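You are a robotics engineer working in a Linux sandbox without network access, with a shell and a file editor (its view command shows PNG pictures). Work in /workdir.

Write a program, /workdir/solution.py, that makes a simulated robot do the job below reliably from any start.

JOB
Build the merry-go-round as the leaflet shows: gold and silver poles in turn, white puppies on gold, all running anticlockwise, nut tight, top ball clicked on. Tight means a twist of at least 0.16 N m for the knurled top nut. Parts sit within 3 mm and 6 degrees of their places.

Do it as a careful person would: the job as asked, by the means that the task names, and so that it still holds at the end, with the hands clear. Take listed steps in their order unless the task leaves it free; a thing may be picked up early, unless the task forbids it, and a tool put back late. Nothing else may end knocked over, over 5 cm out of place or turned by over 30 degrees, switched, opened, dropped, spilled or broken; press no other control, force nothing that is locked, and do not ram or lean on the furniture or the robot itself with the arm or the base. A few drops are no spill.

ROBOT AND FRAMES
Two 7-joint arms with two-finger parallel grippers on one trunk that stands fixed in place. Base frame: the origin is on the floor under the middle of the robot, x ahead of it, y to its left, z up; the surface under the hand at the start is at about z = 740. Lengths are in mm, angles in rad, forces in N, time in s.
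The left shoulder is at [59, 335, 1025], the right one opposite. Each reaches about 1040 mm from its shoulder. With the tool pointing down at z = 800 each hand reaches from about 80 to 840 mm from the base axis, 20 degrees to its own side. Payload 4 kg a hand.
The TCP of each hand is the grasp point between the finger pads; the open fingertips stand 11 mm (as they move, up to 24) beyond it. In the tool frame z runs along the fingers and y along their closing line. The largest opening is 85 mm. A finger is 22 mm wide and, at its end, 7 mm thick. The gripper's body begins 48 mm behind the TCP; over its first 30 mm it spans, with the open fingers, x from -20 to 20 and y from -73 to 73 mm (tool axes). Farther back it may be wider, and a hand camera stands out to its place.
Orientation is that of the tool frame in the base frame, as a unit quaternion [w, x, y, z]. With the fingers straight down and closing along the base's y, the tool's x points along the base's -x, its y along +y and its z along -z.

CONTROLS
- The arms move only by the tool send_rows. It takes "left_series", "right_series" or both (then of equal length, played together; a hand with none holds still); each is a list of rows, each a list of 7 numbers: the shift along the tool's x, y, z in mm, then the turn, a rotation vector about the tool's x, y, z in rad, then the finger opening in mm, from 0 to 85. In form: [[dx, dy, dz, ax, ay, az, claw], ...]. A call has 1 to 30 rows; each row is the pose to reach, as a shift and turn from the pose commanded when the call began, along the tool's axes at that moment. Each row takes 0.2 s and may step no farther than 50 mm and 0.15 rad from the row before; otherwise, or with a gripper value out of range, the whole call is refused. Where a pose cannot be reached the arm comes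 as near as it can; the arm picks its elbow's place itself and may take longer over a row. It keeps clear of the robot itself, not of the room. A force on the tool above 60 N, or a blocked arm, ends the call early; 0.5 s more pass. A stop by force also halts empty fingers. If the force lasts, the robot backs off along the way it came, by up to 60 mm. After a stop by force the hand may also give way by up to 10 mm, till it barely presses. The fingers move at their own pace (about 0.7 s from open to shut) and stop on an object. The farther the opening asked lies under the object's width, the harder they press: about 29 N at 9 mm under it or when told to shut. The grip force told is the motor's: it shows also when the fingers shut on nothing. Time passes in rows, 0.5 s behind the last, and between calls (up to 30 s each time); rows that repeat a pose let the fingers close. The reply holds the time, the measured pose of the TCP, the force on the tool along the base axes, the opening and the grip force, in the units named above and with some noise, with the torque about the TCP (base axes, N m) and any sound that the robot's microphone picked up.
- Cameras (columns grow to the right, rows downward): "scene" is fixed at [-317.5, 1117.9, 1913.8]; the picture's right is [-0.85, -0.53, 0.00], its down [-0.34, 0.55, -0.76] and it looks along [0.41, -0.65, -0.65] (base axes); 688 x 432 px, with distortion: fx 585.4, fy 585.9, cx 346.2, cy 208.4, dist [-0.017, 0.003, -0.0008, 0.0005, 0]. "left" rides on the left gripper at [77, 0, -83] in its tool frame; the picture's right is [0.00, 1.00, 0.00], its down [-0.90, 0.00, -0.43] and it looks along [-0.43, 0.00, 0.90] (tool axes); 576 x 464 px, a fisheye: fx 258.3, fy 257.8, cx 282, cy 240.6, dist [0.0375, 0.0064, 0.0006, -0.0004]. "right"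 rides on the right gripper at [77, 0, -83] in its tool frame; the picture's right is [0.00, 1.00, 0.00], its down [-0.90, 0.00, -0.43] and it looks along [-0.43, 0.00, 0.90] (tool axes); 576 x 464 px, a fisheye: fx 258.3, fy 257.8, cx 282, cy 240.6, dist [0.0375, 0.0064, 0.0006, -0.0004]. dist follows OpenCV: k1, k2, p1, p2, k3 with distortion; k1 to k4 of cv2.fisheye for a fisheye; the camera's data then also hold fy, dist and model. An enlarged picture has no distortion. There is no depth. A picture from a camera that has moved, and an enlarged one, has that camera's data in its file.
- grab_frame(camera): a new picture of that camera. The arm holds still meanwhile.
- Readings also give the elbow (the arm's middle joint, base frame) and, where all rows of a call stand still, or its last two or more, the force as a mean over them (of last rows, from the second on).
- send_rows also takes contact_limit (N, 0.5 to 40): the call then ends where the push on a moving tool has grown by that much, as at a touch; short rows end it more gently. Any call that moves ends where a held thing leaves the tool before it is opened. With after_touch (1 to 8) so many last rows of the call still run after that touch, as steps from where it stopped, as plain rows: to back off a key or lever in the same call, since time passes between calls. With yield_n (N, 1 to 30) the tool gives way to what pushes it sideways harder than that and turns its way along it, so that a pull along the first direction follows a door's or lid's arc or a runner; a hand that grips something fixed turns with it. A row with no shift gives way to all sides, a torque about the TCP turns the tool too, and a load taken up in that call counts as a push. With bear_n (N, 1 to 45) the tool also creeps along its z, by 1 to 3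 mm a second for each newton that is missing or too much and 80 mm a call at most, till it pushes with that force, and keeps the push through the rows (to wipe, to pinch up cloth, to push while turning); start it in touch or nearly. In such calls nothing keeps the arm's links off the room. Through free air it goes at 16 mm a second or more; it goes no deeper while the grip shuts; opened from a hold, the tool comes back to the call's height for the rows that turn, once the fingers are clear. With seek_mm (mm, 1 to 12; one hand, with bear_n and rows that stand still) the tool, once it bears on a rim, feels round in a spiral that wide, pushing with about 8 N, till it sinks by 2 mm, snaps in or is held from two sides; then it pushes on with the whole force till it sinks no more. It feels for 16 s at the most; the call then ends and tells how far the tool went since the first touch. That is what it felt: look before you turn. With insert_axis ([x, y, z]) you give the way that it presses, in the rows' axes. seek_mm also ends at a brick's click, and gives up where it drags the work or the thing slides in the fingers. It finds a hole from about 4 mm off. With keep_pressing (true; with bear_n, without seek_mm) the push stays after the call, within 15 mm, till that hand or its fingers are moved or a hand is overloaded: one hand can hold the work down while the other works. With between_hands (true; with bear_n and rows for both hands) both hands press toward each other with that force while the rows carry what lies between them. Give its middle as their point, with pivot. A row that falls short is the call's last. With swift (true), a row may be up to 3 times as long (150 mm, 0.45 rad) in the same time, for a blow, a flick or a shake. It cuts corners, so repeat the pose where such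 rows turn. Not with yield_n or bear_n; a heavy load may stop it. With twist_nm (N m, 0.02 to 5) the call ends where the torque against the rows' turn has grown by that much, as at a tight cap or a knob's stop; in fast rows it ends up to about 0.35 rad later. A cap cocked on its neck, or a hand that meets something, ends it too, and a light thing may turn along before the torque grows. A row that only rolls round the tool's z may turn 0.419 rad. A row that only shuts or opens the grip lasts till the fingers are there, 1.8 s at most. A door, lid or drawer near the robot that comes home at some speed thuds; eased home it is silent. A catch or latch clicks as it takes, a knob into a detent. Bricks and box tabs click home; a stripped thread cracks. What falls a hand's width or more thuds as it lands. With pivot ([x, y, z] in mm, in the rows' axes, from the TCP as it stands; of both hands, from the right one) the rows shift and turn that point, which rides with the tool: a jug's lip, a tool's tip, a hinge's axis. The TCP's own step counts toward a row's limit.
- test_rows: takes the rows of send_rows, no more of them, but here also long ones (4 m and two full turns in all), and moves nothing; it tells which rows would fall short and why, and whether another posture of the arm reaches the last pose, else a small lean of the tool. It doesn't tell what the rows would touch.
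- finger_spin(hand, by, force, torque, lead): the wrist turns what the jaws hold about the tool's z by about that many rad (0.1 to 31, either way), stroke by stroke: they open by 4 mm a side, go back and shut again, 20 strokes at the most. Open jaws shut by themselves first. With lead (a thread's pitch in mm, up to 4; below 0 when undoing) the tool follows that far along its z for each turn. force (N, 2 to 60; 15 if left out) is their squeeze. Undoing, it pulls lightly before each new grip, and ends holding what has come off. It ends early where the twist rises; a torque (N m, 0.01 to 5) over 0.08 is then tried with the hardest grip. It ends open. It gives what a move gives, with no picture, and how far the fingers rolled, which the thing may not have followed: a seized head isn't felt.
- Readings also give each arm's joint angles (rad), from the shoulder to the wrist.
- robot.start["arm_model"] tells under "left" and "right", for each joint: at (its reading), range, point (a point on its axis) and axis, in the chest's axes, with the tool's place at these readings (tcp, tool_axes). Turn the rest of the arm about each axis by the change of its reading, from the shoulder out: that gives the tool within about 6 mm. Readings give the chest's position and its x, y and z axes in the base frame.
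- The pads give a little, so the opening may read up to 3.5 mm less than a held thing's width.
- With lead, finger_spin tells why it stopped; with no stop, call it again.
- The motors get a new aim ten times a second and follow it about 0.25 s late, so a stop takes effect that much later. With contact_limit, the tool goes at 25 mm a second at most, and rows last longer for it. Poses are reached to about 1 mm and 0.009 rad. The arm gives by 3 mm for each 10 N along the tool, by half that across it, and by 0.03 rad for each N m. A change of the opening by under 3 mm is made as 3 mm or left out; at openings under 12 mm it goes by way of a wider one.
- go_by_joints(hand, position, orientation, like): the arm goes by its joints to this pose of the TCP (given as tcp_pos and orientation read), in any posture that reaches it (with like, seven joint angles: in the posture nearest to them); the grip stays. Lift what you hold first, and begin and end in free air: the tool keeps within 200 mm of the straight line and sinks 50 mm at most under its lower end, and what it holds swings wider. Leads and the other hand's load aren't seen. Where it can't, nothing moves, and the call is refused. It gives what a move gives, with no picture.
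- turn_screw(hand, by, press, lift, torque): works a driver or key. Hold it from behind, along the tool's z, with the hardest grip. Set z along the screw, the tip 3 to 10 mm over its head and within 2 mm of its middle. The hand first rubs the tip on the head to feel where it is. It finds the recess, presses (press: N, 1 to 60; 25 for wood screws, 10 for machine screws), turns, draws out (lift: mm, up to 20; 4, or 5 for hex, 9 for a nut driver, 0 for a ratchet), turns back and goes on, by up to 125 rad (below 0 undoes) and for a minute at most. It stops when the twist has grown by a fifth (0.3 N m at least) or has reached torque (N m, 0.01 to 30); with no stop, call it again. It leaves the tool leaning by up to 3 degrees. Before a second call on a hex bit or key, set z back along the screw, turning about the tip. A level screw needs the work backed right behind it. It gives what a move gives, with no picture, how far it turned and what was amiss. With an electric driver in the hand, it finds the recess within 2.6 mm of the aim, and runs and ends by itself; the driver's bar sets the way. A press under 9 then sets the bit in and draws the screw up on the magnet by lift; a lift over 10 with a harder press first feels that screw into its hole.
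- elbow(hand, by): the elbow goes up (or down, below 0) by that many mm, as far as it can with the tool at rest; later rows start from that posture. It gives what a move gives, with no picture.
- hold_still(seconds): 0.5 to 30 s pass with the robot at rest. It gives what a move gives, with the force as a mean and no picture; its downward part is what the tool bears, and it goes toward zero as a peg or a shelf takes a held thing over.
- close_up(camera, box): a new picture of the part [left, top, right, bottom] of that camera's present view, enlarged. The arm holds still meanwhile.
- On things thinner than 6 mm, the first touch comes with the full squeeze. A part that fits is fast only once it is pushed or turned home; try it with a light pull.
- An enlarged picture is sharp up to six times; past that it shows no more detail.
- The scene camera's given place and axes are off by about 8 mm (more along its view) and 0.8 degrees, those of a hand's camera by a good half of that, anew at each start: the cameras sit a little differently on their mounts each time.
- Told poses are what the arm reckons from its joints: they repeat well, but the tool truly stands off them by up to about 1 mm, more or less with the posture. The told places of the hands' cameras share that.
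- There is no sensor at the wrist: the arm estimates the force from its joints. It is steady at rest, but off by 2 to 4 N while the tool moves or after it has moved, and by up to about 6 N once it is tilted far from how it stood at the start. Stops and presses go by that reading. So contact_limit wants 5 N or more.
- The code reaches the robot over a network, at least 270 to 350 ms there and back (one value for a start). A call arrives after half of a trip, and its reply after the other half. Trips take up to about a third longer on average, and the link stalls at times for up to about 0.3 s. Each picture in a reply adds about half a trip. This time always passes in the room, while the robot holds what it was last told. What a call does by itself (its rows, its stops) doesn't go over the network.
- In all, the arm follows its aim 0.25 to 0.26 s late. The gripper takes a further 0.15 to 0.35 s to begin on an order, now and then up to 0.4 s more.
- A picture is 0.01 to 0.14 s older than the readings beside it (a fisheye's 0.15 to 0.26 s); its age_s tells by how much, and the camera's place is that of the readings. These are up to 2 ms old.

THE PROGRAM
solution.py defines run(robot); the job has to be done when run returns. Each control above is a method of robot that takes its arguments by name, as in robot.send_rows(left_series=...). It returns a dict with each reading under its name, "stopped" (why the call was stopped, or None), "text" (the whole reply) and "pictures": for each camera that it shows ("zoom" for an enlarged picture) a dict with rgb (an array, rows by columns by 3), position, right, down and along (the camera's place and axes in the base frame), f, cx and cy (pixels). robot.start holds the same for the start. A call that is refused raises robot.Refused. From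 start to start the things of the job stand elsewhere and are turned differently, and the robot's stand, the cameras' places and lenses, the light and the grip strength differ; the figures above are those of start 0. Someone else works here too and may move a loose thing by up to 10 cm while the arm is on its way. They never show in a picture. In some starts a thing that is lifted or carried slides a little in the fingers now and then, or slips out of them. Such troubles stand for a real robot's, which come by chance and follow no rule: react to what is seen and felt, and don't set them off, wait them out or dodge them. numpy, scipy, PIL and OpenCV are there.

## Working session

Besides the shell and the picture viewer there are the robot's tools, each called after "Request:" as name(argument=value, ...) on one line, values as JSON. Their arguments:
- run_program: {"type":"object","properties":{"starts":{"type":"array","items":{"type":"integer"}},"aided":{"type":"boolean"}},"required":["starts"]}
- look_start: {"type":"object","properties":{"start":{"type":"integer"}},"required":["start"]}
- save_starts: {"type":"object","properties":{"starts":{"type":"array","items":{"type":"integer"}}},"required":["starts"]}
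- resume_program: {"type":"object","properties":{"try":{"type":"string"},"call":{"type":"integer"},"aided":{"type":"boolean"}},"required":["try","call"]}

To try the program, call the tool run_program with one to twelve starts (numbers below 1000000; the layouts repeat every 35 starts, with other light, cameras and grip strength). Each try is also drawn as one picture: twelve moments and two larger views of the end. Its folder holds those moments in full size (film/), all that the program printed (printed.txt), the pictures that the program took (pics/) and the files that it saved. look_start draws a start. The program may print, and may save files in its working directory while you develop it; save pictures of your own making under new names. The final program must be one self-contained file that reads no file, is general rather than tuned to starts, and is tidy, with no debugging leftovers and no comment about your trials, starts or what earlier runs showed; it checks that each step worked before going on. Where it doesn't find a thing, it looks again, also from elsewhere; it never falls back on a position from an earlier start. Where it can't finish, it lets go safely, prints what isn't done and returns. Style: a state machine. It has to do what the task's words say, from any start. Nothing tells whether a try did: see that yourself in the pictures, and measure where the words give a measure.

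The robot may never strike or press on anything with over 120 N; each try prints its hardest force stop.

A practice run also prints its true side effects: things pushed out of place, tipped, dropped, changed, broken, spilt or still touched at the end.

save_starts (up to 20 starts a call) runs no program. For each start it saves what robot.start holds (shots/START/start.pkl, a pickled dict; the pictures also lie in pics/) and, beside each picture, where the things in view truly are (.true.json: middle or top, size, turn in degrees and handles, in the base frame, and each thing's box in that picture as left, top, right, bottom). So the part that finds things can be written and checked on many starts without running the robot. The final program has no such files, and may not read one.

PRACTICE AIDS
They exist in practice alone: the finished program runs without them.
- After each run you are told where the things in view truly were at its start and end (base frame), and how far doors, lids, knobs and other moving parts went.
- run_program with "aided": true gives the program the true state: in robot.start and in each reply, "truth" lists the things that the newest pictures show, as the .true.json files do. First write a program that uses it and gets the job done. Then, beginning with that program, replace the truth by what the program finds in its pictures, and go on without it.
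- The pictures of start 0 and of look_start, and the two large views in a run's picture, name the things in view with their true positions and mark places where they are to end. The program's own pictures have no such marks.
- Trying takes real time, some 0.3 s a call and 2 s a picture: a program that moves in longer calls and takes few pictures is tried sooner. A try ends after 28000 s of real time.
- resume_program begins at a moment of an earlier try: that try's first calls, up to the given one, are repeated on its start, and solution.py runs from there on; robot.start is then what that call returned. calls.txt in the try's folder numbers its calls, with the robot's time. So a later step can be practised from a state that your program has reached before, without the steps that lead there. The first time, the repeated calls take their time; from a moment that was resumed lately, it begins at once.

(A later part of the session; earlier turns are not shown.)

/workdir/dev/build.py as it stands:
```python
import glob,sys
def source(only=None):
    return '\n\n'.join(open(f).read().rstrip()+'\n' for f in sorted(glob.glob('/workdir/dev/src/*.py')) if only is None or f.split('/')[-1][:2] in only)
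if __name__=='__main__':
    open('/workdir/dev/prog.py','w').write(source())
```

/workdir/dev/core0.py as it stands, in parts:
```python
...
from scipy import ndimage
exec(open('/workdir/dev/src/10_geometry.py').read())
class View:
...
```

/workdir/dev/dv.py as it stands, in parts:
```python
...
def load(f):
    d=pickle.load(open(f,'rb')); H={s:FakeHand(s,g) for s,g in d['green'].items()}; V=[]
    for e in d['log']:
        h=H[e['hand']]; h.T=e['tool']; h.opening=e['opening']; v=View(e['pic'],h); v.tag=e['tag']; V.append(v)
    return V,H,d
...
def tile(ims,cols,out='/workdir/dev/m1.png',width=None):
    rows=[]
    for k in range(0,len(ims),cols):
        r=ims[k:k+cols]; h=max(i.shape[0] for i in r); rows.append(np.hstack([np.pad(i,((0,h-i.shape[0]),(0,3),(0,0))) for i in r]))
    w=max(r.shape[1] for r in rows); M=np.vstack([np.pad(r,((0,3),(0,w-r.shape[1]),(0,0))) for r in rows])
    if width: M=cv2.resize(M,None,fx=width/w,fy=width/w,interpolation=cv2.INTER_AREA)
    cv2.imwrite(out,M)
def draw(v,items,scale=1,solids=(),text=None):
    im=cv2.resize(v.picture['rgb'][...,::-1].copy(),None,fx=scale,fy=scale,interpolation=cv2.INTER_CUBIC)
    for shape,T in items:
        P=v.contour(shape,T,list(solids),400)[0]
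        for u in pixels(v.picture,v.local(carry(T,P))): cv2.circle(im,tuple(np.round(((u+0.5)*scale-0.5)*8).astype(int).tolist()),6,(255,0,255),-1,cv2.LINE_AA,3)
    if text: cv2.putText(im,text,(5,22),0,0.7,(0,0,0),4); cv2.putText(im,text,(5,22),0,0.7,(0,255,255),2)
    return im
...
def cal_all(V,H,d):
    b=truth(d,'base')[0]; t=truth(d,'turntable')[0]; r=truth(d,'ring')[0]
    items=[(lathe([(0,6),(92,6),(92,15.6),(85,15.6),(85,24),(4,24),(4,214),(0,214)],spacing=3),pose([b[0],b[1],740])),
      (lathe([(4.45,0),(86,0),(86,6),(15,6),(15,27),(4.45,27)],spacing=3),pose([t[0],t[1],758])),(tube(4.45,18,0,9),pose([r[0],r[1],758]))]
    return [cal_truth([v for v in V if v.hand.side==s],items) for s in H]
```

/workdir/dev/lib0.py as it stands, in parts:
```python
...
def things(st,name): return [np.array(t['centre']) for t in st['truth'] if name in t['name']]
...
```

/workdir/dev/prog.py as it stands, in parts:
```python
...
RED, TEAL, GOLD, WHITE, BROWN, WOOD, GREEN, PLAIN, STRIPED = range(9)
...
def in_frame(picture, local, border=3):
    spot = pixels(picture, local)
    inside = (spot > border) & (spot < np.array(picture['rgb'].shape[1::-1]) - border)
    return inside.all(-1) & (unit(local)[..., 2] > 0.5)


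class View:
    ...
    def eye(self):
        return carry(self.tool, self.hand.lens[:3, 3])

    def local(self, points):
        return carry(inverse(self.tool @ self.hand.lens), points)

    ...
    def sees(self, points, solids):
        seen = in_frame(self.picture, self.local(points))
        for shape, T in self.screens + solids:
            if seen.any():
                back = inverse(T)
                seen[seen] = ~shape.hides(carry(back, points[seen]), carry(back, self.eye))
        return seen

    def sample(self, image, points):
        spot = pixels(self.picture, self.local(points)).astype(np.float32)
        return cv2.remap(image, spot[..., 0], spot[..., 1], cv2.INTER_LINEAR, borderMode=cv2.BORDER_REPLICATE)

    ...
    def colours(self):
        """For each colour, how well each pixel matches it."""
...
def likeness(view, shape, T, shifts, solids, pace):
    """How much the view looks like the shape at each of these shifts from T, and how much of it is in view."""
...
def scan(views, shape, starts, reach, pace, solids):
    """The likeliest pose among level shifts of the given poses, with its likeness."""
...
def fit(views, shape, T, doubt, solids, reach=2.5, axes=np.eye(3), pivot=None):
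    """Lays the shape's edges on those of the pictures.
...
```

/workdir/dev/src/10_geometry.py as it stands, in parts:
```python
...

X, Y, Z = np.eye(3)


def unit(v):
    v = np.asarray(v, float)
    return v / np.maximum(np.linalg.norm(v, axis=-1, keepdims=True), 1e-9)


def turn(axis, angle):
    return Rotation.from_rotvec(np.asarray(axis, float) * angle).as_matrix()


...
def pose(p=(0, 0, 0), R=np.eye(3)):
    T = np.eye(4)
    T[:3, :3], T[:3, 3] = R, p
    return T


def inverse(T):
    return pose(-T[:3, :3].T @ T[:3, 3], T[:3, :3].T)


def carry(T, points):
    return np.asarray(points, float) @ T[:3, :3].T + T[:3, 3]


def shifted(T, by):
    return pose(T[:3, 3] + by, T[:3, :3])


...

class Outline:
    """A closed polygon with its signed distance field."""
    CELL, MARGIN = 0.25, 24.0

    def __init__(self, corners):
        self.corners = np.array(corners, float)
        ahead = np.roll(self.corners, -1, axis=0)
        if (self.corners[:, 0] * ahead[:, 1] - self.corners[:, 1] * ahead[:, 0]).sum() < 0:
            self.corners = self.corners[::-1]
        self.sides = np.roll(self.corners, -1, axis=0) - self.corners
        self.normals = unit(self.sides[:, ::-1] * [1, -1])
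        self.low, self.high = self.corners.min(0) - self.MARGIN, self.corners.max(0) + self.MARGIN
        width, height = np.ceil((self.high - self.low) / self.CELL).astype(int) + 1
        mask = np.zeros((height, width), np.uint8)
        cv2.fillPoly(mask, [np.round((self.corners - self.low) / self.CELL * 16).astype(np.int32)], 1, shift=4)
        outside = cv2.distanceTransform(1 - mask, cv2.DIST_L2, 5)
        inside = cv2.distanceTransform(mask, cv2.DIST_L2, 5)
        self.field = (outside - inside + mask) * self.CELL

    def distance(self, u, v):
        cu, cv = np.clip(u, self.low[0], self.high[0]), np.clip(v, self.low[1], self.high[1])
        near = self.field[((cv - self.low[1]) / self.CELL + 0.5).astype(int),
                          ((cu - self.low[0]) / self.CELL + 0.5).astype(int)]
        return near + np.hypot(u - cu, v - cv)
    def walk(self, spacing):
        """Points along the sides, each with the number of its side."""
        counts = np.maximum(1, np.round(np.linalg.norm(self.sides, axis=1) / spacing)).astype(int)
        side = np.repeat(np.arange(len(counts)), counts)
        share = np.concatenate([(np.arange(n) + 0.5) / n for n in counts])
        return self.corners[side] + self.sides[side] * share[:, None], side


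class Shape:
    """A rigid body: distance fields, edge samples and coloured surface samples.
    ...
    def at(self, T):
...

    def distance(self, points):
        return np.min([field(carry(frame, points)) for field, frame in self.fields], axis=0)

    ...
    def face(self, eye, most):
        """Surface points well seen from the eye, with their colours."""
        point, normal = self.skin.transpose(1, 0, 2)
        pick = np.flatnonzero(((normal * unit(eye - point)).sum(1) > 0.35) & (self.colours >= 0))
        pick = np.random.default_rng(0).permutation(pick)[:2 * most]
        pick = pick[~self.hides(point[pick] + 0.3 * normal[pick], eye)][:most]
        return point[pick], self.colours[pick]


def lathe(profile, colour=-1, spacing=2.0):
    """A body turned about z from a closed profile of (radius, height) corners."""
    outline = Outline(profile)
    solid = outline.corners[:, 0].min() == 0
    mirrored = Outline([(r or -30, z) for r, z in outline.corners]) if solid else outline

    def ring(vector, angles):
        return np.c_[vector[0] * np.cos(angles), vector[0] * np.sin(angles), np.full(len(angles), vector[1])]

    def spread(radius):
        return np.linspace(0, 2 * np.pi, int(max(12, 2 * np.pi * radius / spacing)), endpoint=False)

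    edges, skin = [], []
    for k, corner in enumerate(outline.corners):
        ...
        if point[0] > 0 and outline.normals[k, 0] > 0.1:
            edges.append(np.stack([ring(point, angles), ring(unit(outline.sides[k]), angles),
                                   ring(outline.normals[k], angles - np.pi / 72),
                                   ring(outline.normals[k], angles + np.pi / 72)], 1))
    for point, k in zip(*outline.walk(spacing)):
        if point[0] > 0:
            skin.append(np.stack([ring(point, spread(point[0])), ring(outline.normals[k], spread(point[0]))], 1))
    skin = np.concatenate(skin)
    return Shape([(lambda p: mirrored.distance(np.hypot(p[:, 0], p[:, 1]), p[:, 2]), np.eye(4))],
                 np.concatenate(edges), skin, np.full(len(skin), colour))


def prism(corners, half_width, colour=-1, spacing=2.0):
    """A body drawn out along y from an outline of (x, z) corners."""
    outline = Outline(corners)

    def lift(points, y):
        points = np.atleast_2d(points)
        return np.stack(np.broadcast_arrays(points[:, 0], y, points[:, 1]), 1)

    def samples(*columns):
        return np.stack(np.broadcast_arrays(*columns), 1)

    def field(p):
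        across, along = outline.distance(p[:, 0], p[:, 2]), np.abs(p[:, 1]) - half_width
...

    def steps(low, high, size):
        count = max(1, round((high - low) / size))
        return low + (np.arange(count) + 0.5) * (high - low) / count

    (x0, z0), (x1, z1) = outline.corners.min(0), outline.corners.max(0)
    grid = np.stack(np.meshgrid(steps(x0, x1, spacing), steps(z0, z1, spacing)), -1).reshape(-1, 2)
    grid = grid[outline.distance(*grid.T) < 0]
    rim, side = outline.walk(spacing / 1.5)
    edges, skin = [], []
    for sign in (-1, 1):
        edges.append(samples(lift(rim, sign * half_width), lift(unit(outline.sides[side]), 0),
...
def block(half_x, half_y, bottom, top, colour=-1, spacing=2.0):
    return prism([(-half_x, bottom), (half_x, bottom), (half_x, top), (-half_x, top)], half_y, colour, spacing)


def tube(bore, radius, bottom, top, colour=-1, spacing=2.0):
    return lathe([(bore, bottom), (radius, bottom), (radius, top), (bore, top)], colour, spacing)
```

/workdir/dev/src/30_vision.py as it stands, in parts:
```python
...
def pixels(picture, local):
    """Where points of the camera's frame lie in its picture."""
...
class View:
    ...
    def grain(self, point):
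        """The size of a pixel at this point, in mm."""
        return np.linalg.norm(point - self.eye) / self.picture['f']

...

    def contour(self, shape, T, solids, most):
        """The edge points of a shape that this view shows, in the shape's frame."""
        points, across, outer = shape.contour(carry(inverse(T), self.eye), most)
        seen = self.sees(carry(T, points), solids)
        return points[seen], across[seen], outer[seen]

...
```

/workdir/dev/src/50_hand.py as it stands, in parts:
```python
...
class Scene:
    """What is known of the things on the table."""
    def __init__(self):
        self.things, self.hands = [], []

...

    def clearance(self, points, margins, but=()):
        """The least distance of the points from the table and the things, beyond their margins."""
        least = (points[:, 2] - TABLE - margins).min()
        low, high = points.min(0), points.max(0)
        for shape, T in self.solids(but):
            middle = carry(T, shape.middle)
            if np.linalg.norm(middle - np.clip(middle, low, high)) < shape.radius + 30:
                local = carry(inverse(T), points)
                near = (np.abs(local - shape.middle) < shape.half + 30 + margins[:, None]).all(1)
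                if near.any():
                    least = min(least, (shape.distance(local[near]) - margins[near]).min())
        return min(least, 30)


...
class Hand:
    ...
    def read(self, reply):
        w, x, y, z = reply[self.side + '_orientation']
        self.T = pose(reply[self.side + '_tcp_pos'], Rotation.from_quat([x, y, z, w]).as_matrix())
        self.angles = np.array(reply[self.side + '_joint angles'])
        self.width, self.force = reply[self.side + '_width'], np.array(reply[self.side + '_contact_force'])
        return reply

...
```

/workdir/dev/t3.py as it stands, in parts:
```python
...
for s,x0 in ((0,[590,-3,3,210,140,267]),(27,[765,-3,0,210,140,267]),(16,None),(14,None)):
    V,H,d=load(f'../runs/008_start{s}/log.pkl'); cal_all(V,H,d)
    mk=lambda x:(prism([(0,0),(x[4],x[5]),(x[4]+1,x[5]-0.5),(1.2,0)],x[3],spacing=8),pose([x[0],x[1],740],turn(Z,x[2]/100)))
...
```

View /workdir/dev/m1.png

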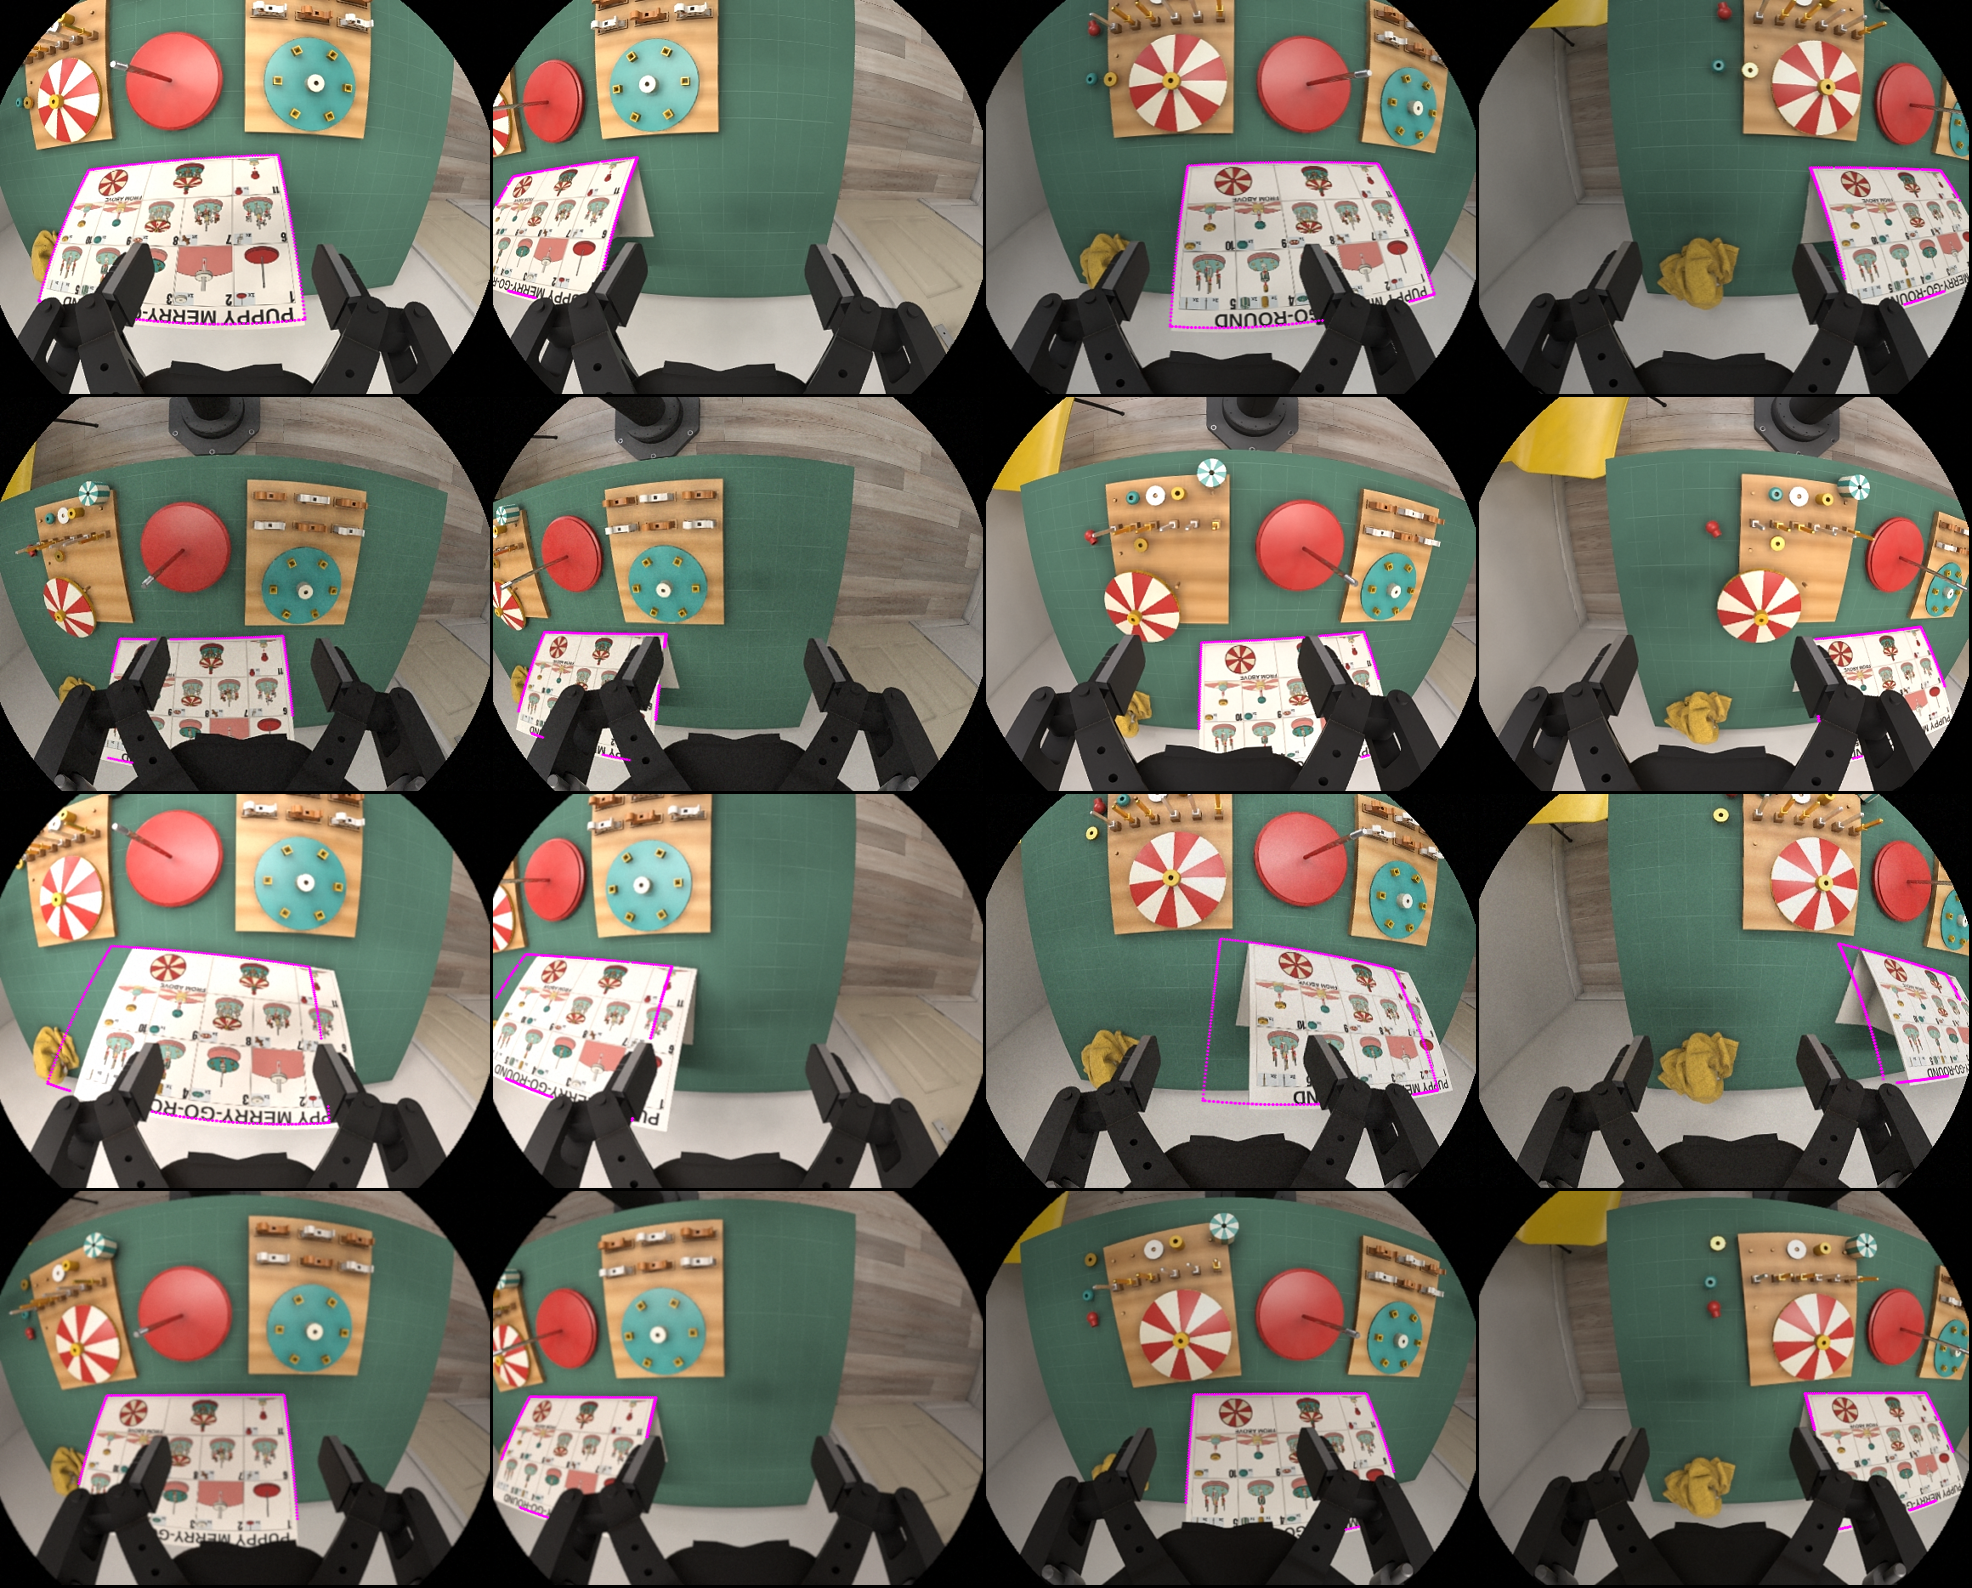

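```bash
cd /workdir/dev; python3 - <<'EOF'
p='/workdir/dev/src/10_geometry.py'
s=open(p).read()
s=s.replace('''    def distance(self, points):
        return np.min(''','''    def painted(self, colour, where):
        """The same body with another colour on the surface points that `where` picks."""
        return Shape(self.fields, self.edges, self.skin, np.where(where(*self.skin[:, 0].T), colour, self.colours))

    def only(self, where):
        """The same body, to be looked for only by the edges and surface points that `where` picks."""
        return Shape(self.fields, self.edges[where(*self.edges[:, 0].T)], *[a[where(*self.skin[:, 0].T)] for a in (self.skin, self.colours)])

    def plain(self):
        """The same body, as an obstacle that is not looked for."""
        return Shape(self.fields, self.edges[:0], self.skin, np.full(len(self.skin), PLAIN))

    def distance(self, points):
        return np.min(''')
s=s.replace("((normal * unit(eye - point)).sum(1) > 0.35) & (self.colours >= 0))","(normal * unit(eye - point)).sum(1) > 0.35)")
s=s.replace('colour=-1','colour=PLAIN')
s=s.replace('X, Y, Z = np.eye(3)\n','X, Y, Z = np.eye(3)\nRED, TEAL, GOLD, WHITE, BROWN, WOOD, GREEN, PLAIN, STRIPED = range(9)\n')
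s=s.replace('''    def steps(low, high, size):
        count = max(1, round((high - low) / size))
        return low + (np.arange(count) + 0.5) * (high - low) / count

''','')
s=s.replace('''    def samples(*columns):
        return np.stack(np.broadcast_arrays(*columns), 1)

''','')
s=s.replace('''class Outline:''','''def steps(low, high, size):
    count = max(1, round((high - low) / size))
    return low + (np.arange(count) + 0.5) * (high - low) / count


def samples(*columns):
    return np.stack(np.broadcast_arrays(*columns), 1)


class Outline:''')
s=s.replace('''        self.field = (outside - inside + mask) * self.CELL
''','''        self.field = (outside - inside + mask) * self.CELL

    def about_axis(self):
        """For the profile of a solid body: one that has no side along the axis."""
        return Outline([(r or -30, z) for r, z in self.corners]) if self.corners[:, 0].min() == 0 else self
''')
s=s.replace('''    solid = outline.corners[:, 0].min() == 0
    mirrored = Outline([(r or -30, z) for r, z in outline.corners]) if solid else outline
''','''    section = outline.about_axis()
''').replace('mirrored.distance','section.distance')
s=s.replace('''def prism(''','''def square(profile, colour=PLAIN, spacing=1.5):
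    """A body of square section about z from a closed profile of (half width, height) corners."""
    outline = Outline(profile)
    section = outline.about_axis()
    edges, skin = [], []
    for k, (half, z) in enumerate(outline.corners):
        if half > 0:
            (r0, z0), (r1, z1) = outline.normals[k - 1], outline.normals[k]
            edges.append(samples(samples(half, steps(-half, half, spacing / 1.5), z), Y, [r0, 0, z0], [r1, 0, z1]))
    for (half, z), k in zip(*outline.walk(spacing)):
        if half > 0:
            (dr, dz), (nr, nz) = outline.sides[k], outline.normals[k]
            edges.append(np.array([[[half, half, z], unit([dr, dr, dz]), [nr, 0, nz], [0, nr, nz]]]))
            skin.append(samples(samples(half, steps(-half, half, spacing), z), [nr, 0, nz]))
    edges, skin = (np.concatenate([np.concatenate(side) @ turn(Z, k * np.pi / 2) for k in range(4)]) for side in (edges, skin))
    return Shape([(lambda p: section.distance(np.abs(p[:, :2]).max(1), p[:, 2]), np.eye(4))],
                 edges, skin, np.full(len(skin), colour))


def prism(''')
s=s.replace('''def tube(bore, radius, bottom, top, colour=PLAIN, spacing=2.0):
    return lathe([(bore, bottom), (radius, bottom), (radius, top), (bore, top)], colour, spacing)''','''def tube(bore, radius, bottom, top, colour=PLAIN, spacing=2.0):
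    return lathe([(bore, bottom), (radius, bottom), (radius, top), (bore, top)], colour, spacing)


def joined(shapes):
    return functools.reduce(Shape.__add__, shapes)''')
open(p,'w').write(s)
EOF
cat > src/20_parts.py <<'EOF'
# ---------------------------------------------------------------- the things

TABLE, TRAY_HEIGHT, BORE, ROD_TOP = 740.0, 18.0, 4.45, 214.0


def spins(count, period=2 * np.pi):
    return [pose(R=turn(Z, angle)) for angle in np.arange(count) * period / count]


def lying(height, rise=0.0):
    """A rest pose with the part's z axis level, or rising by an angle, and its origin at this height."""
    return pose([0, 0, height], turn(Y, np.pi / 2 - rise))


class Kind:
    """A kind of thing: its shape, the colour it is sought by and the poses it may rest in."""

    def __init__(self, name, shape, colour, rests=(np.eye(4),), symmetry=(np.eye(4),)):
        self.name, self.shape, self.colour = name, shape, colour
        self.rests, self.symmetry = list(rests), list(symmetry)


def pole_shape(collar, colour):
    return square([(0, 0), (3, 0), (3, collar - 4), (5.5, collar - 4), (5.5, collar), (3, collar), (3, 92), (1.5, 96), (0, 96)], colour)


def puppy_shape(colour):
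    outline = [(-26.2, 1), (-15.2, 2.5), (-9.7, 7), (9.8, 7), (16.3, 2.5), (25.8, 2.5), (17.6, 13), (19.8, 19), (21.8, 24.2),
               (26.3, 25), (28.3, 27), (28.5, 29.5), (27.3, 31.5), (24.8, 32.3), (23.3, 35.5), (20.3, 37.6), (17.3, 38.1),
               (14.3, 37.2), (12, 34.5), (11.3, 31), (11.1, 27), (8.3, 23.2), (3.3, 23.9), (-2.7, 23.9), (-8.7, 23),
               (-13.2, 21.5), (-16.7, 22.7), (-19.7, 25.5), (-21.3, 29.5), (-21.4, 33), (-23.1, 33.8), (-25.2, 30),
               (-24.7, 25), (-22.2, 20.5), (-19.4, 17.5), (-18.7, 13)]
    hole = square([(3.35, 20), (5, 20), (5, 23.8), (3.35, 23.8)]).only(lambda x, y, z: (np.maximum(abs(x), abs(y)) < 3.5) & (z > 23.5) | (z == 20))
    return prism(outline, 6, colour) + hole


def ball_shape():
    globe = [(round(12.8 * np.cos(a), 3), 19.5 + 12.8 * np.sin(a)) for a in np.linspace(-0.896, np.pi / 2, 14)]
    return lathe([(0, 8), (4.2, 8), (4.2, 0), (8, 0), *globe], RED, 1.5)


def peg(x, y, height=8):
    return tube(0, 3.5, 0, height, spacing=4).at(pose([x, y, TRAY_HEIGHT]))


ROUND = spins(24)
POLE_HOLDERS = [pose([-62, y, TRAY_HEIGHT]) for y in 95 - 38 * np.arange(6)]
CRADLES = [pose([x, y, TRAY_HEIGHT], turn(Z, -np.pi / 2)) for x in (-120, -68) for y in (-78, 0, 78)]
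SOCKETS = [spin @ pose([64, 0, 6]) for spin in spins(6)]
SOCKET = square([(3.25, 0), (7, 0), (7, 14), (5.2, 14), (3.25, 11)], GOLD)
ROD = lathe([(0, 24), (4, 24), (4, ROD_TOP - 1), (3, ROD_TOP), (0, ROD_TOP)])
BOARD = block(150, 118, 0, TRAY_HEIGHT, WOOD, 8)
SKEWS = [pose(R=turn(Z, angle)) for angle in np.radians(np.arange(-20, 21, 5))]

LEAFLET = Kind('leaflet', prism([(0, 0), (146, 268), (165, 0)], 211, WHITE, 10).only(lambda x, y, z: x < 0.55 * z + 2), WHITE, SKEWS)
POLE_TRAY = Kind('pole tray', BOARD + joined(
    [block(7.5, 7.5, 0, 16, spacing=4).at(T) for T in POLE_HOLDERS] + [peg(-116, y) for y in (89, 32, -14, -56, -95)]
    + [peg(-11, -95), peg(56, 20, 20)]).plain(), WOOD, SKEWS)
PUPPY_TRAY = Kind('puppy tray', BOARD + joined(
    [block(31, 9.5, 0, 5, spacing=4).at(T @ pose([1.3, 0, 0])) for T in CRADLES] + [peg(58, 0, 20)]).plain(), WOOD, SKEWS)
BASE = Kind('base', lathe([(0, 6), (92, 6), (92, 15.6), (85, 15.6), (85, 24), (0, 24)], RED, 4) + ROD, RED)
RING = Kind('bearing ring', tube(BORE, 18, 0, 9, WHITE), WHITE)
TURNTABLE = Kind('turntable', tube(BORE, 86, 0, 6, TEAL, 4) + tube(BORE, 15, 6, 27, WHITE, 2.5) + joined([SOCKET.at(T) for T in SOCKETS]),
                 TEAL, spins(8, np.pi / 3))
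DRUM = Kind('drum', tube(BORE, 23, 0, 44, TEAL + STRIPED, 2.5), TEAL,
            [np.eye(4)] + [spin @ lying(23) for spin in spins(12, np.pi)])
SPACER = Kind('spacer', tube(BORE, 11, 0, 33, GOLD), GOLD)
GOLD_POLE = Kind('gold pole', pole_shape(46, GOLD), GOLD)
SILVER_POLE = Kind('silver pole', pole_shape(26, PLAIN), WHITE)
WHITE_PUPPY = Kind('white puppy', puppy_shape(WHITE), WHITE)
BROWN_PUPPY = Kind('brown puppy', puppy_shape(BROWN), BROWN)
CANOPY = Kind('canopy', lathe([(BORE, 0), (88, 0), (88, 12), (14, 31), (14, 47.7), (BORE, 47.7)], GOLD, 3.5)
              .painted(RED + STRIPED, lambda x, y, z: (z > 12) & (np.hypot(x, y) > 14.5)), RED)
BEAD = Kind('bead', lathe([(BORE, 0), (9, 0), (12, 3.5), (13.2, 8), (12, 12.5), (9, 16), (BORE, 16)], TEAL, 1.5), TEAL)
NUT = Kind('nut', tube(4.4, 13.8, 0, 8, GOLD, 1.5), GOLD)
BALL = Kind('top ball', ball_shape(), RED, [np.eye(4)] + [spin @ lying(8.2, 0.245) for spin in spins(18)])


class Thing:
    """One thing on the table. It may ride on another, its carrier."""

    def __init__(self, kind):
        self.kind, self.shape, self.carrier, self.offset = kind, kind.shape, None, None

    @property
    def T(self):
        return self.carrier.T @ self.offset if self.carrier else self.offset

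    def put(self, T, carrier=None):
        self.carrier, self.offset = carrier, inverse(carrier.T) @ T if carrier else T
EOF
cat > src/55_find.py <<'EOF'
# ---------------------------------------------------------------- finding

AREA = (140, 900), (-620, 620)


def best_views(views, point, count):
    """The views that look down on the point most steeply."""
    usable = [view for view in views if view.sees(point[None], [])[0]]
    return sorted(usable, key=lambda view: np.linalg.norm((view.eye - point)[:2]))[:count]


def blobs(views, kind, scene, solids, most):
    """Places where the kind's colour stands out in a patch of about its size."""
    size = np.sort(kind.shape.half)[1]
    pace = np.clip(size / 4, 3, 12)
    x, y = np.meshgrid(*[np.arange(low, high, pace) for low, high in AREA], indexing='ij')
    points = np.stack([x, y, scene.floor(x, y) + min(kind.shape.middle[2] + kind.shape.half[2], 25)], -1)
    votes, looks = np.zeros(x.shape), np.full(x.shape, 0.05)
    for view in views:
        heed = in_frame(view.picture, view.local(points)) * unit(view.eye - points)[..., 2] ** 8
        match = view.sample(view.colours[kind.colour], points)
        check = (match > 0.2) & (heed > 0.02)
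        match[check] *= view.sees(points[check], solids)
        votes += heed * match * check
        looks += heed
    patch = cv2.GaussianBlur(votes / looks, (0, 0), 0.5 * size / pace)
    patch -= 0.8 * cv2.GaussianBlur(votes / looks, (0, 0), 1.3 * size / pace)
    peaks = (patch == cv2.dilate(patch, np.ones((5, 5)))) & (patch > max(0.03, 0.3 * patch.max()))
    return points[peaks][np.argsort(-patch[peaks])[:most]]


def sightings(views, thing, scene, most=5):
    """Poses in which the thing may lie, the likeliest first, each with its likeness."""
    kind, shape, solids = thing.kind, thing.shape, scene.solids([thing])
    size = np.sort(shape.half)[1]
    pace, found = np.clip(size / 8, 2, 8), []
    for place in blobs(views, kind, scene, solids, most):
        near = best_views(views, place, 3 if size < 50 else 5)
        floor = scene.floor(*place[:2]) if size < 100 else TABLE
        starts = [shifted(rest, [*(place - carry(rest, shape.middle))[:2], floor]) for rest in kind.rests]
        if near:
            score, T = scan(near, shape, starts, max(0.7 * size, 12), pace, solids)
            T = fit(near, shape, T, [5, 5, 3, 0.005, 0.005, 0.1], solids, 1.5 * pace).T
            found.append((scan(near, shape, [T], 2, 2, solids)[0], T))
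    return sorted(found, key=lambda sighting: -sighting[0])
EOF
python3 - <<'EOF'
p='/workdir/dev/src/50_hand.py'
s=open(p).read()
s=s.replace('''    def clearance(self, points''','''    def floor(self, x, y):
        """The height of the table or of the tray at these places."""
        points = np.stack(np.broadcast_arrays(x, y, TABLE), -1)
        on_tray = [(np.abs(carry(inverse(thing.T), points)[..., :2]) < BOARD.half[:2]).all(-1)
                   for thing in self.things if thing.kind in (POLE_TRAY, PUPPY_TRAY) and thing.T is not None]
        return TABLE + TRAY_HEIGHT * np.any([np.zeros(points.shape[:-1], bool), *on_tray], axis=0)

    def clearance(self, points''')
open(p,'w').write(s)
EOF
python3 build.py
cat > t4.py <<'EOF'
from dv import *
ims=[]
for s in (27,0,16,14):
    V,H,d=load(f'../runs/008_start{s}/log.pkl')
    if len(sys.argv)<2: cal_all(V,H,d)
    S=[v for v in V if v.tag=='survey']; sc=Scene(); print('start',s)
    for k in (BASE,LEAFLET,POLE_TRAY,PUPPY_TRAY,TURNTABLE,CANOPY,DRUM,RING,SPACER,BALL,NUT,BEAD):
        th=Thing(k); t=time.time(); f=sightings(S,th,sc)
        if k is POLE_TRAY: f=[x for x in f if x[1][1,3]<0]
        if k is PUPPY_TRAY: f=[x for x in f if x[1][1,3]>0]
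        print(' ',k.name,round(time.time()-t,1),[(round(a,2),T[:3,3].round(0).astype(int).tolist()) for a,T in f[:4]])
        if f: th.put(f[0][1]); sc.things.append(th)
        if k is POLE_TRAY:
            sl=[th.T@h for h in POLE_HOLDERS]; print('   gold',[round(scan(best_views(S,T[:3,3],3),GOLD_POLE.shape,[T],2,1,sc.solids())[0],2) for T in sl],[round(scan(best_views(S,T[:3,3],3),SILVER_POLE.shape,[T],2,1,sc.solids())[0],2) for T in sl])
            for T,kk in zip(sl,'gssggs'): p=Thing(GOLD_POLE if kk=='g' else SILVER_POLE); p.put(T); sc.things.append(p)
        if k is PUPPY_TRAY:
            sl=[th.T@h for h in CRADLES]; print('   white',[round(scan(best_views(S,T[:3,3],3),WHITE_PUPPY.shape,[T],2,1,sc.solids())[0],2) for T in sl],[round(scan(best_views(S,T[:3,3],3),BROWN_PUPPY.shape,[T],2,1,sc.solids())[0],2) for T in sl])
            for T in sl: p=Thing(WHITE_PUPPY); p.put(T); sc.things.append(p)
    ims+=[draw(V[k],sc.solids(),1.1) for k in ((12,14,4) if s in (27,14) else (10,8,2))]
tile(ims,3)
EOF
python3 t4.py
```

```text
start 27
  base 1.4 [(1.05, [566, 20, 740]), (0.32, [694, -309, 741])]
  leaflet 6.3 [(1.18, [788, 21, 739]), (0.34, [76, 580, 740]), (0.21, [114, -367, 740]), (0.19, [705, -254, 740])]
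  pole tray 5.8 [(0.96, [585, -240, 740])]
   gold [0.52, 0.03, 0.03, 0.63, 0.61, 0.03] [0.97, 0.8, 0.98, 0.95, 0.99, 0.97]
  puppy tray 6.5 [(0.89, [584, 260, 741])]
   white [0.03, 0.76, 0.03, 0.72, 0.03, 0.73] [0.52, 0.03, 0.48, 0.03, 0.58, 0.03]
  turntable 2.8 [(0.49, [643, 261, 758])]
  canopy 1.4 [(0.97, [698, -314, 758]), (0.3, [568, 17, 740])]
  drum 7.1 [(0.66, [708, 262, 758]), (0.64, [668, 312, 758]), (0.58, [603, 170, 781]), (0.57, [564, 270, 758])]
  bearing ring 1.3 [(1.25, [469, -255, 758]), (0.64, [797, 44, 740]), (0.38, [154, 480, 740]), (0.35, [219, 500, 740])]
  spacer 1.9 [(0.96, [469, -208, 758]), (0.56, [555, -294, 758]), (0.35, [698, 291, 758]), (0.32, [643, 321, 758])]
  top ball 7.1 [(0.94, [551, -403, 748]), (0.76, [696, -257, 766]), (0.72, [660, -299, 758]), (0.67, [613, -282, 766])]
  nut 1.0 [(0.78, [560, -289, 758]), (0.29, [324, -614, 740]), (0.28, [138, -563, 740]), (0.21, [186, -583, 740])]
  bead 1.9 [(0.54, [689, 312, 758]), (0.35, [571, 245, 758]), (0.35, [571, 276, 758]), (0.31, [679, 238, 758])]
start 0
  base 1.1 [(1.0, [437, 10, 740]), (0.38, [442, -220, 740])]
  leaflet 5.0 [(1.08, [591, -3, 741]), (0.16, [440, -157, 740]), (0.0, [83, 623, 740])]
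  pole tray 5.0 [(0.85, [385, -241, 740])]
   gold [0.48, 0.03, 0.03, 0.7, 0.64, 0.03] [0.92, 0.88, 0.87, 0.96, 0.91, 0.99]
  puppy tray 5.0 [(0.83, [385, 260, 740])]
   white [0.03, 0.86, 0.05, 0.74, 0.03, 0.79] [0.41, 0.03, 0.33, 0.03, 0.48, 0.03]
  turntable 2.1 [(0.49, [443, 260, 758])]
  canopy 1.0 [(1.11, [441, -222, 758]), (0.07, [439, 9, 740])]
  drum 5.5 [(0.61, [409, 174, 781]), (0.58, [475, 303, 781]), (0.57, [469, 173, 781]), (0.56, [395, 245, 781])]
  bearing ring 1.3 [(1.1, [269, -255, 758]), (0.84, [609, -60, 740]), (0.5, [613, -143, 740]), (0.42, [156, 480, 740])]
  spacer 1.3 [(0.73, [269, -208, 758]), (0.35, [177, -604, 740]), (0.34, [500, 226, 758]), (0.33, [500, 293, 758])]
  top ball 5.9 [(1.0, [290, -399, 748]), (0.89, [375, -226, 766]), (0.86, [511, -259, 766]), (0.55, [486, -174, 758])]
  nut 1.1 [(0.57, [420, -350, 759]), (0.42, [788, -449, 740]), (0.41, [798, -402, 740]), (0.35, [128, -599, 740])]
  bead 1.5 [(1.04, [410, -404, 740]), (0.4, [465, 190, 758]), (0.4, [490, 315, 758]), (0.38, [515, 249, 758])]
start 16
  base 1.1 [(0.92, [396, 9, 740]), (0.33, [444, -219, 740])]
  leaflet 7.9 [(1.06, [590, 118, 741]), (1.06, [590, 122, 741]), (0.14, [435, -152, 740]), (0.05, [147, -402, 740])]
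  pole tray 4.9 [(0.8, [385, -240, 740])]
   gold [0.48, 0.03, 0.03, 0.6, 0.59, 0.03] [0.97, 0.88, 0.91, 0.97, 0.97, 0.98]
  puppy tray 5.0 [(0.82, [388, 241, 740])]
   white [0.03, 0.83, 0.03, 0.76, 0.03, 0.77] [0.36, 0.03, 0.41, 0.03, 0.47, 0.03]
  turntable 2.2 [(0.49, [446, 241, 758])]
  canopy 1.0 [(0.98, [441, -222, 758]), (0.16, [396, 11, 740])]
  drum 5.6 [(0.61, [413, 157, 781]), (0.6, [479, 154, 781]), (0.59, [355, 233, 781]), (0.58, [501, 234, 781])]
  bearing ring 1.3 [(1.12, [269, -254, 758]), (0.5, [151, 480, 740]), (0.36, [225, -104, 740]), (0.18, [147, -482, 740])]
  spacer 1.1 [(0.4, [803, -382, 740]), (0.37, [786, -452, 740]), (0.35, [177, -605, 740]), (0.3, [128, -594, 740])]
  top ball 6.3 [(0.91, [249, -386, 748]), (0.81, [512, -217, 766]), (0.74, [481, -281, 767]), (0.65, [472, -180, 766])]
  nut 1.4 [(0.42, [789, -452, 740]), (0.37, [267, -205, 758]), (0.37, [796, -410, 740]), (0.33, [797, -463, 740])]
  bead 1.7 [(0.44, [517, 256, 758]), (0.41, [471, 174, 758]), (0.41, [517, 229, 758]), (0.4, [376, 256, 758])]
start 14
  base 1.3 [(0.99, [516, 18, 740]), (0.35, [557, -210, 740])]
  leaflet 8.4 [(1.2, [689, 9, 741]), (0.63, [690, 36, 740]), (0.23, [575, -106, 740]), (0.11, [203, 552, 740])]
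  pole tray 5.4 [(0.79, [502, -232, 740])]
   gold [0.34, 0.02, 0.02, 0.47, 0.53, 0.03] [0.95, 0.66, 0.63, 0.84, 0.84, 0.89]
  puppy tray 5.5 [(0.91, [485, 259, 741])]
   white [0.03, 0.81, 0.03, 0.79, 0.03, 0.75] [0.45, 0.03, 0.44, 0.03, 0.43, 0.03]
  turntable 2.3 [(0.4, [543, 261, 758])]
  canopy 0.6 [(0.12, [517, 15, 740])]
  drum 6.1 [(0.6, [508, 171, 781]), (0.6, [575, 312, 758]), (0.58, [508, 305, 781]), (0.56, [487, 250, 781])]
  bearing ring 1.7 [(1.29, [389, -258, 758]), (0.57, [489, -235, 758]), (0.57, [571, -139, 758]), (0.56, [548, -278, 758])]
  spacer 1.2 [(1.04, [384, -212, 758]), (0.57, [560, -210, 758]), (0.5, [380, -399, 740]), (0.28, [264, -605, 740])]
  top ball 8.1 [(0.98, [523, -408, 748]), (0.72, [619, -156, 766]), (0.67, [515, -143, 766]), (0.64, [571, -289, 766])]
  nut 1.2 [(0.58, [383, -401, 741]), (0.41, [566, -217, 758]), (0.27, [262, -618, 740]), (0.22, [165, -596, 740])]
  bead 1.7 [(1.06, [457, -415, 740]), (0.44, [613, 266, 758]), (0.42, [612, 251, 758]), (0.4, [568, 193, 758])]
```

```bash
cd /workdir/dev; python3 - <<'EOF'
p='/workdir/dev/src/30_vision.py'
s=open(p).read()
s=s.replace('''    def contour(self, shape, T, solids, most):''','''    def unexplained(self, colour, solids):
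        """Where the picture shows this colour and none of the known things accounts for it."""
        known = np.zeros(self.picture['rgb'].shape[:2], np.uint8)
        for shape, T in solids:
            own = shape.colours % STRIPED == colour
            if colour == WHITE:
                own |= shape.colours >= STRIPED
            points = carry(T, shape.skin[own, 0])
            points = points[in_frame(self.picture, self.local(points), -20)]
            reach = int(np.clip(shape.radius / 30, 2, 8) / self.grain(T[:3, 3]) + 1.5)
            for spot in pixels(self.picture, self.local(points)).round().astype(int).tolist():
                cv2.circle(known, spot, reach, 1, -1)
        return self.colours[colour] * (1 - known)

    def contour(self, shape, T, solids, most):''')
open(p,'w').write(s)
EOF
cat > src/55_find.py <<'EOF'
# ---------------------------------------------------------------- finding

def grid(pace):
    return np.meshgrid(np.arange(100, 1000, pace), np.arange(-700, 700, pace), indexing='ij')


def best_views(views, point, count):
    """The views that look down on the point most steeply."""
    usable = [view for view in views if view.sees(point[None], [])[0]]
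    return sorted(usable, key=lambda view: np.linalg.norm((view.eye - point)[:2]))[:count]


def mosaic(views, points, colour, solids):
    """How much of a colour the views agree to see at these points, apart from that of known things."""
    votes, looks = np.zeros(points.shape[:-1]), np.full(points.shape[:-1], 0.02)
    for view in views:
        heed = in_frame(view.picture, view.local(points)) * unit(view.eye - points)[..., 2] ** 8
        match = view.sample(view.unexplained(colour, solids), points)
        votes += heed * match
        looks += heed
    return votes / looks


def table_outline(views):
    """The corners of the rectangle that the green mat fills."""
    x, y = grid(8)
    green = mosaic(views, np.stack([x, y, np.full(x.shape, TABLE)], -1), GREEN, []) > 0.6
    green = cv2.morphologyEx(green.astype(np.uint8), cv2.MORPH_OPEN, np.ones((3, 3))) > 0
    return cv2.boxPoints(cv2.minAreaRect(np.float32(np.c_[x[green], y[green]])))


def blobs(views, kind, scene, solids, most):
    """Places on the table where the kind's colour stands out in a patch of about its size."""
    size = np.sort(kind.shape.half)[1]
    pace = np.clip(size / 4, 3, 12)
    x, y = grid(pace)
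    points = np.stack([x, y, scene.floor(x, y) + min(kind.shape.middle[2] + kind.shape.half[2], 25)], -1)
    seen = mosaic(views, points, kind.colour, solids)
    patch = cv2.GaussianBlur(seen, (0, 0), 0.5 * size / pace) - 0.8 * cv2.GaussianBlur(seen, (0, 0), 1.3 * size / pace)
    peaks = (patch == cv2.dilate(patch, np.ones((5, 5)))) & (patch > 0.03)
    peaks = [(height, place) for height, place in zip(patch[peaks], points[peaks]) if scene.inside_table(place) > 0]
    peaks.sort(key=lambda peak: -peak[0])
    return [place for height, place in peaks[:most] if height > 0.25 * peaks[0][0]]


def sightings(views, thing, scene):
    """Poses in which the thing may lie, the likeliest first, each with its likeness."""
    kind, shape, solids = thing.kind, thing.shape, scene.solids([thing])
    size = np.sort(shape.half)[1]
    pace, found = np.clip(size / 8, 2, 8), []
    for place in blobs(views, kind, scene, solids, 8 if size < 50 else 3):
        near = best_views(views, place, 3 if size < 50 else 5)
        floor = scene.floor(*place[:2]) if size < 100 else TABLE
        starts = [shifted(rest, [*(place - carry(rest, shape.middle))[:2], floor]) for rest in kind.rests]
        if near:
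            T = scan(near, shape, starts, max(0.7 * size, 12), pace, solids)[1]
            T, quality = fit(near, shape, T, [5, 5, 3, 0.005, 0.005, 0.1], solids, 1.5 * pace)
            if size > 50 or scene.clearance(carry(T, shape.skin[:, 0]), np.zeros(len(shape.skin)), [thing]) > -9:
                found.append((scan(near, shape, [T], 2, 2, solids)[0] * (0.5 + 0.5 * quality), T))
    return sorted(found, key=lambda sighting: -sighting[0])
EOF
python3 - <<'EOF'
p='/workdir/dev/src/50_hand.py'
s=open(p).read()
s=s.replace("self.things, self.hands = [], []","self.things, self.hands, self.table = [], [], None")
s=s.replace('''    def floor(self, x, y):''','''    def inside_table(self, point):
        return cv2.pointPolygonTest(self.table, (float(point[0]), float(point[1])), True)

    def floor(self, x, y):''')
open(p,'w').write(s)
EOF
python3 build.py; sed -i 's/sc=Scene(); print(.start.,s)/sc=Scene(); sc.table=table_outline(S); print("start",s,sc.table.round(0).tolist())/' t4.py; sed -i 's/^        if k is POLE_TRAY:$/        if k is POLE_TRAY:/; s/print(.   gold.*$/pass/; s/print(.   white.*$/pass/' t4.py; python3 t4.py
```

```text
start 27 [[388.0, -612.0], [996.0, -612.0], [996.0, 636.0], [388.0, 636.0]]
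  base 1.4 [(0.96, [566, 20, 740]), (0.25, [702, -305, 740])]
  leaflet 5.3 [(1.12, [786, 25, 740]), (0.12, [691, -200, 740])]
  pole tray 6.2 [(0.79, [585, -240, 740])]
  puppy tray 2.7 [(0.81, [584, 260, 741])]
  turntable 2.6 [(0.44, [643, 260, 758])]
  canopy 1.2 [(0.74, [698, -313, 758]), (0.0, [888, -96, 740])]
  drum 2.4 [(0.35, [436, -152, 740]), (0.21, [478, -295, 758])]
  bearing ring 0.5 [(1.15, [469, -255, 758])]
  spacer 2.3 [(0.93, [469, -208, 758]), (0.4, [556, -294, 758]), (0.34, [1003, -466, 740]), (0.24, [975, -421, 740])]
  top ball 8.2 [(0.77, [552, -403, 748])]
  nut 1.0 [(0.71, [560, -289, 759]), (0.41, [998, -454, 740])]
  bead 0.7 [(0.57, [469, -298, 758])]
start 0 [[188.0, -620.0], [980.0, -620.0], [980.0, 636.0], [188.0, 636.0]]
  base 1.0 [(0.91, [437, 11, 740]), (0.23, [441, -224, 740])]
  leaflet 4.8 [(0.99, [591, -3, 741]), (0.09, [436, -159, 740])]
  pole tray 4.9 [(0.82, [385, -241, 740])]
  puppy tray 2.1 [(0.82, [385, 260, 740])]
  turntable 2.2 [(0.45, [443, 260, 758])]
  canopy 1.0 [(1.05, [441, -222, 758]), (0.0, [768, 144, 740])]
  drum 2.1 [(0.57, [221, -86, 763]), (0.3, [407, -414, 740])]
  bearing ring 0.6 [(1.01, [269, -254, 758]), (0.0, [748, 198, 740])]
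  spacer 2.4 [(0.71, [269, -208, 758]), (0.39, [414, -351, 758]), (0.35, [855, -535, 740]), (0.32, [844, -532, 740])]
  top ball 6.7 [(0.87, [290, -399, 748]), (0.01, [810, 185, 748]), (0.0, [792, 145, 740])]
  nut 2.2 [(0.5, [420, -350, 759]), (0.32, [797, -403, 740]), (0.29, [788, -450, 740]), (0.28, [854, -384, 740])]
  bead 0.6 [(0.84, [409, -404, 740]), (0.0, [773, -109, 740])]
start 16 [[188.0, 636.0], [188.0, -612.0], [972.0, -612.0], [972.0, 636.0]]
  base 0.9 [(0.84, [396, 9, 740]), (0.22, [442, -224, 740])]
  leaflet 7.6 [(1.01, [590, 118, 741]), (0.55, [591, 132, 741]), (0.09, [438, -175, 740])]
  pole tray 4.9 [(0.77, [385, -240, 740])]
  puppy tray 2.1 [(0.81, [387, 241, 741])]
  turntable 2.2 [(0.44, [446, 241, 758])]
  canopy 0.7 [(0.93, [441, -222, 758])]
  drum 3.2 [(0.4, [210, -103, 740]), (0.26, [264, -336, 758]), (0.0, [830, 87, 740]), (0.0, [830, 58, 740])]
  bearing ring 0.6 [(1.03, [269, -254, 758]), (0.55, [737, -94, 740])]
  spacer 2.3 [(0.55, [269, -208, 758]), (0.37, [854, -533, 740]), (0.31, [805, -382, 740]), (0.31, [838, -527, 740])]
  top ball 4.3 [(0.8, [249, -386, 748])]
  nut 2.4 [(0.37, [811, -377, 740]), (0.28, [790, -447, 740]), (0.27, [897, -391, 740]), (0.26, [866, -542, 740])]
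  bead 0.9 [(0.53, [271, -320, 758]), (0.0, [837, 60, 740]), (0.0, [854, 93, 740]), (0.0, [749, -55, 740])]
start 14 [[292.0, -612.0], [996.0, -612.0], [996.0, 636.0], [292.0, 636.0]]
  base 1.0 [(0.9, [515, 18, 740]), (0.22, [561, -205, 740])]
  leaflet 7.7 [(1.15, [689, 10, 741]), (1.09, [690, 11, 740]), (0.13, [560, -100, 740])]
  pole tray 5.5 [(0.7, [503, -232, 740])]
  puppy tray 2.2 [(0.9, [484, 260, 741])]
  turntable 2.2 [(0.37, [542, 260, 758])]
  canopy 1.0 [(0.96, [556, -208, 758]), (0.01, [996, 224, 740])]
  drum 1.9 [(0.38, [365, -132, 758]), (0.29, [450, -425, 740])]
  bearing ring 0.5 [(1.16, [389, -258, 758])]
  spacer 2.0 [(1.0, [384, -212, 758]), (0.36, [379, -402, 740]), (0.31, [967, -393, 740]), (0.27, [880, -452, 740])]
  top ball 4.9 [(0.84, [523, -409, 748])]
  nut 2.1 [(0.52, [383, -401, 741]), (0.34, [894, -455, 740]), (0.31, [905, -397, 740]), (0.3, [909, -395, 740])]
  bead 0.6 [(0.86, [457, -415, 740]), (0.0, [906, -99, 740])]
```

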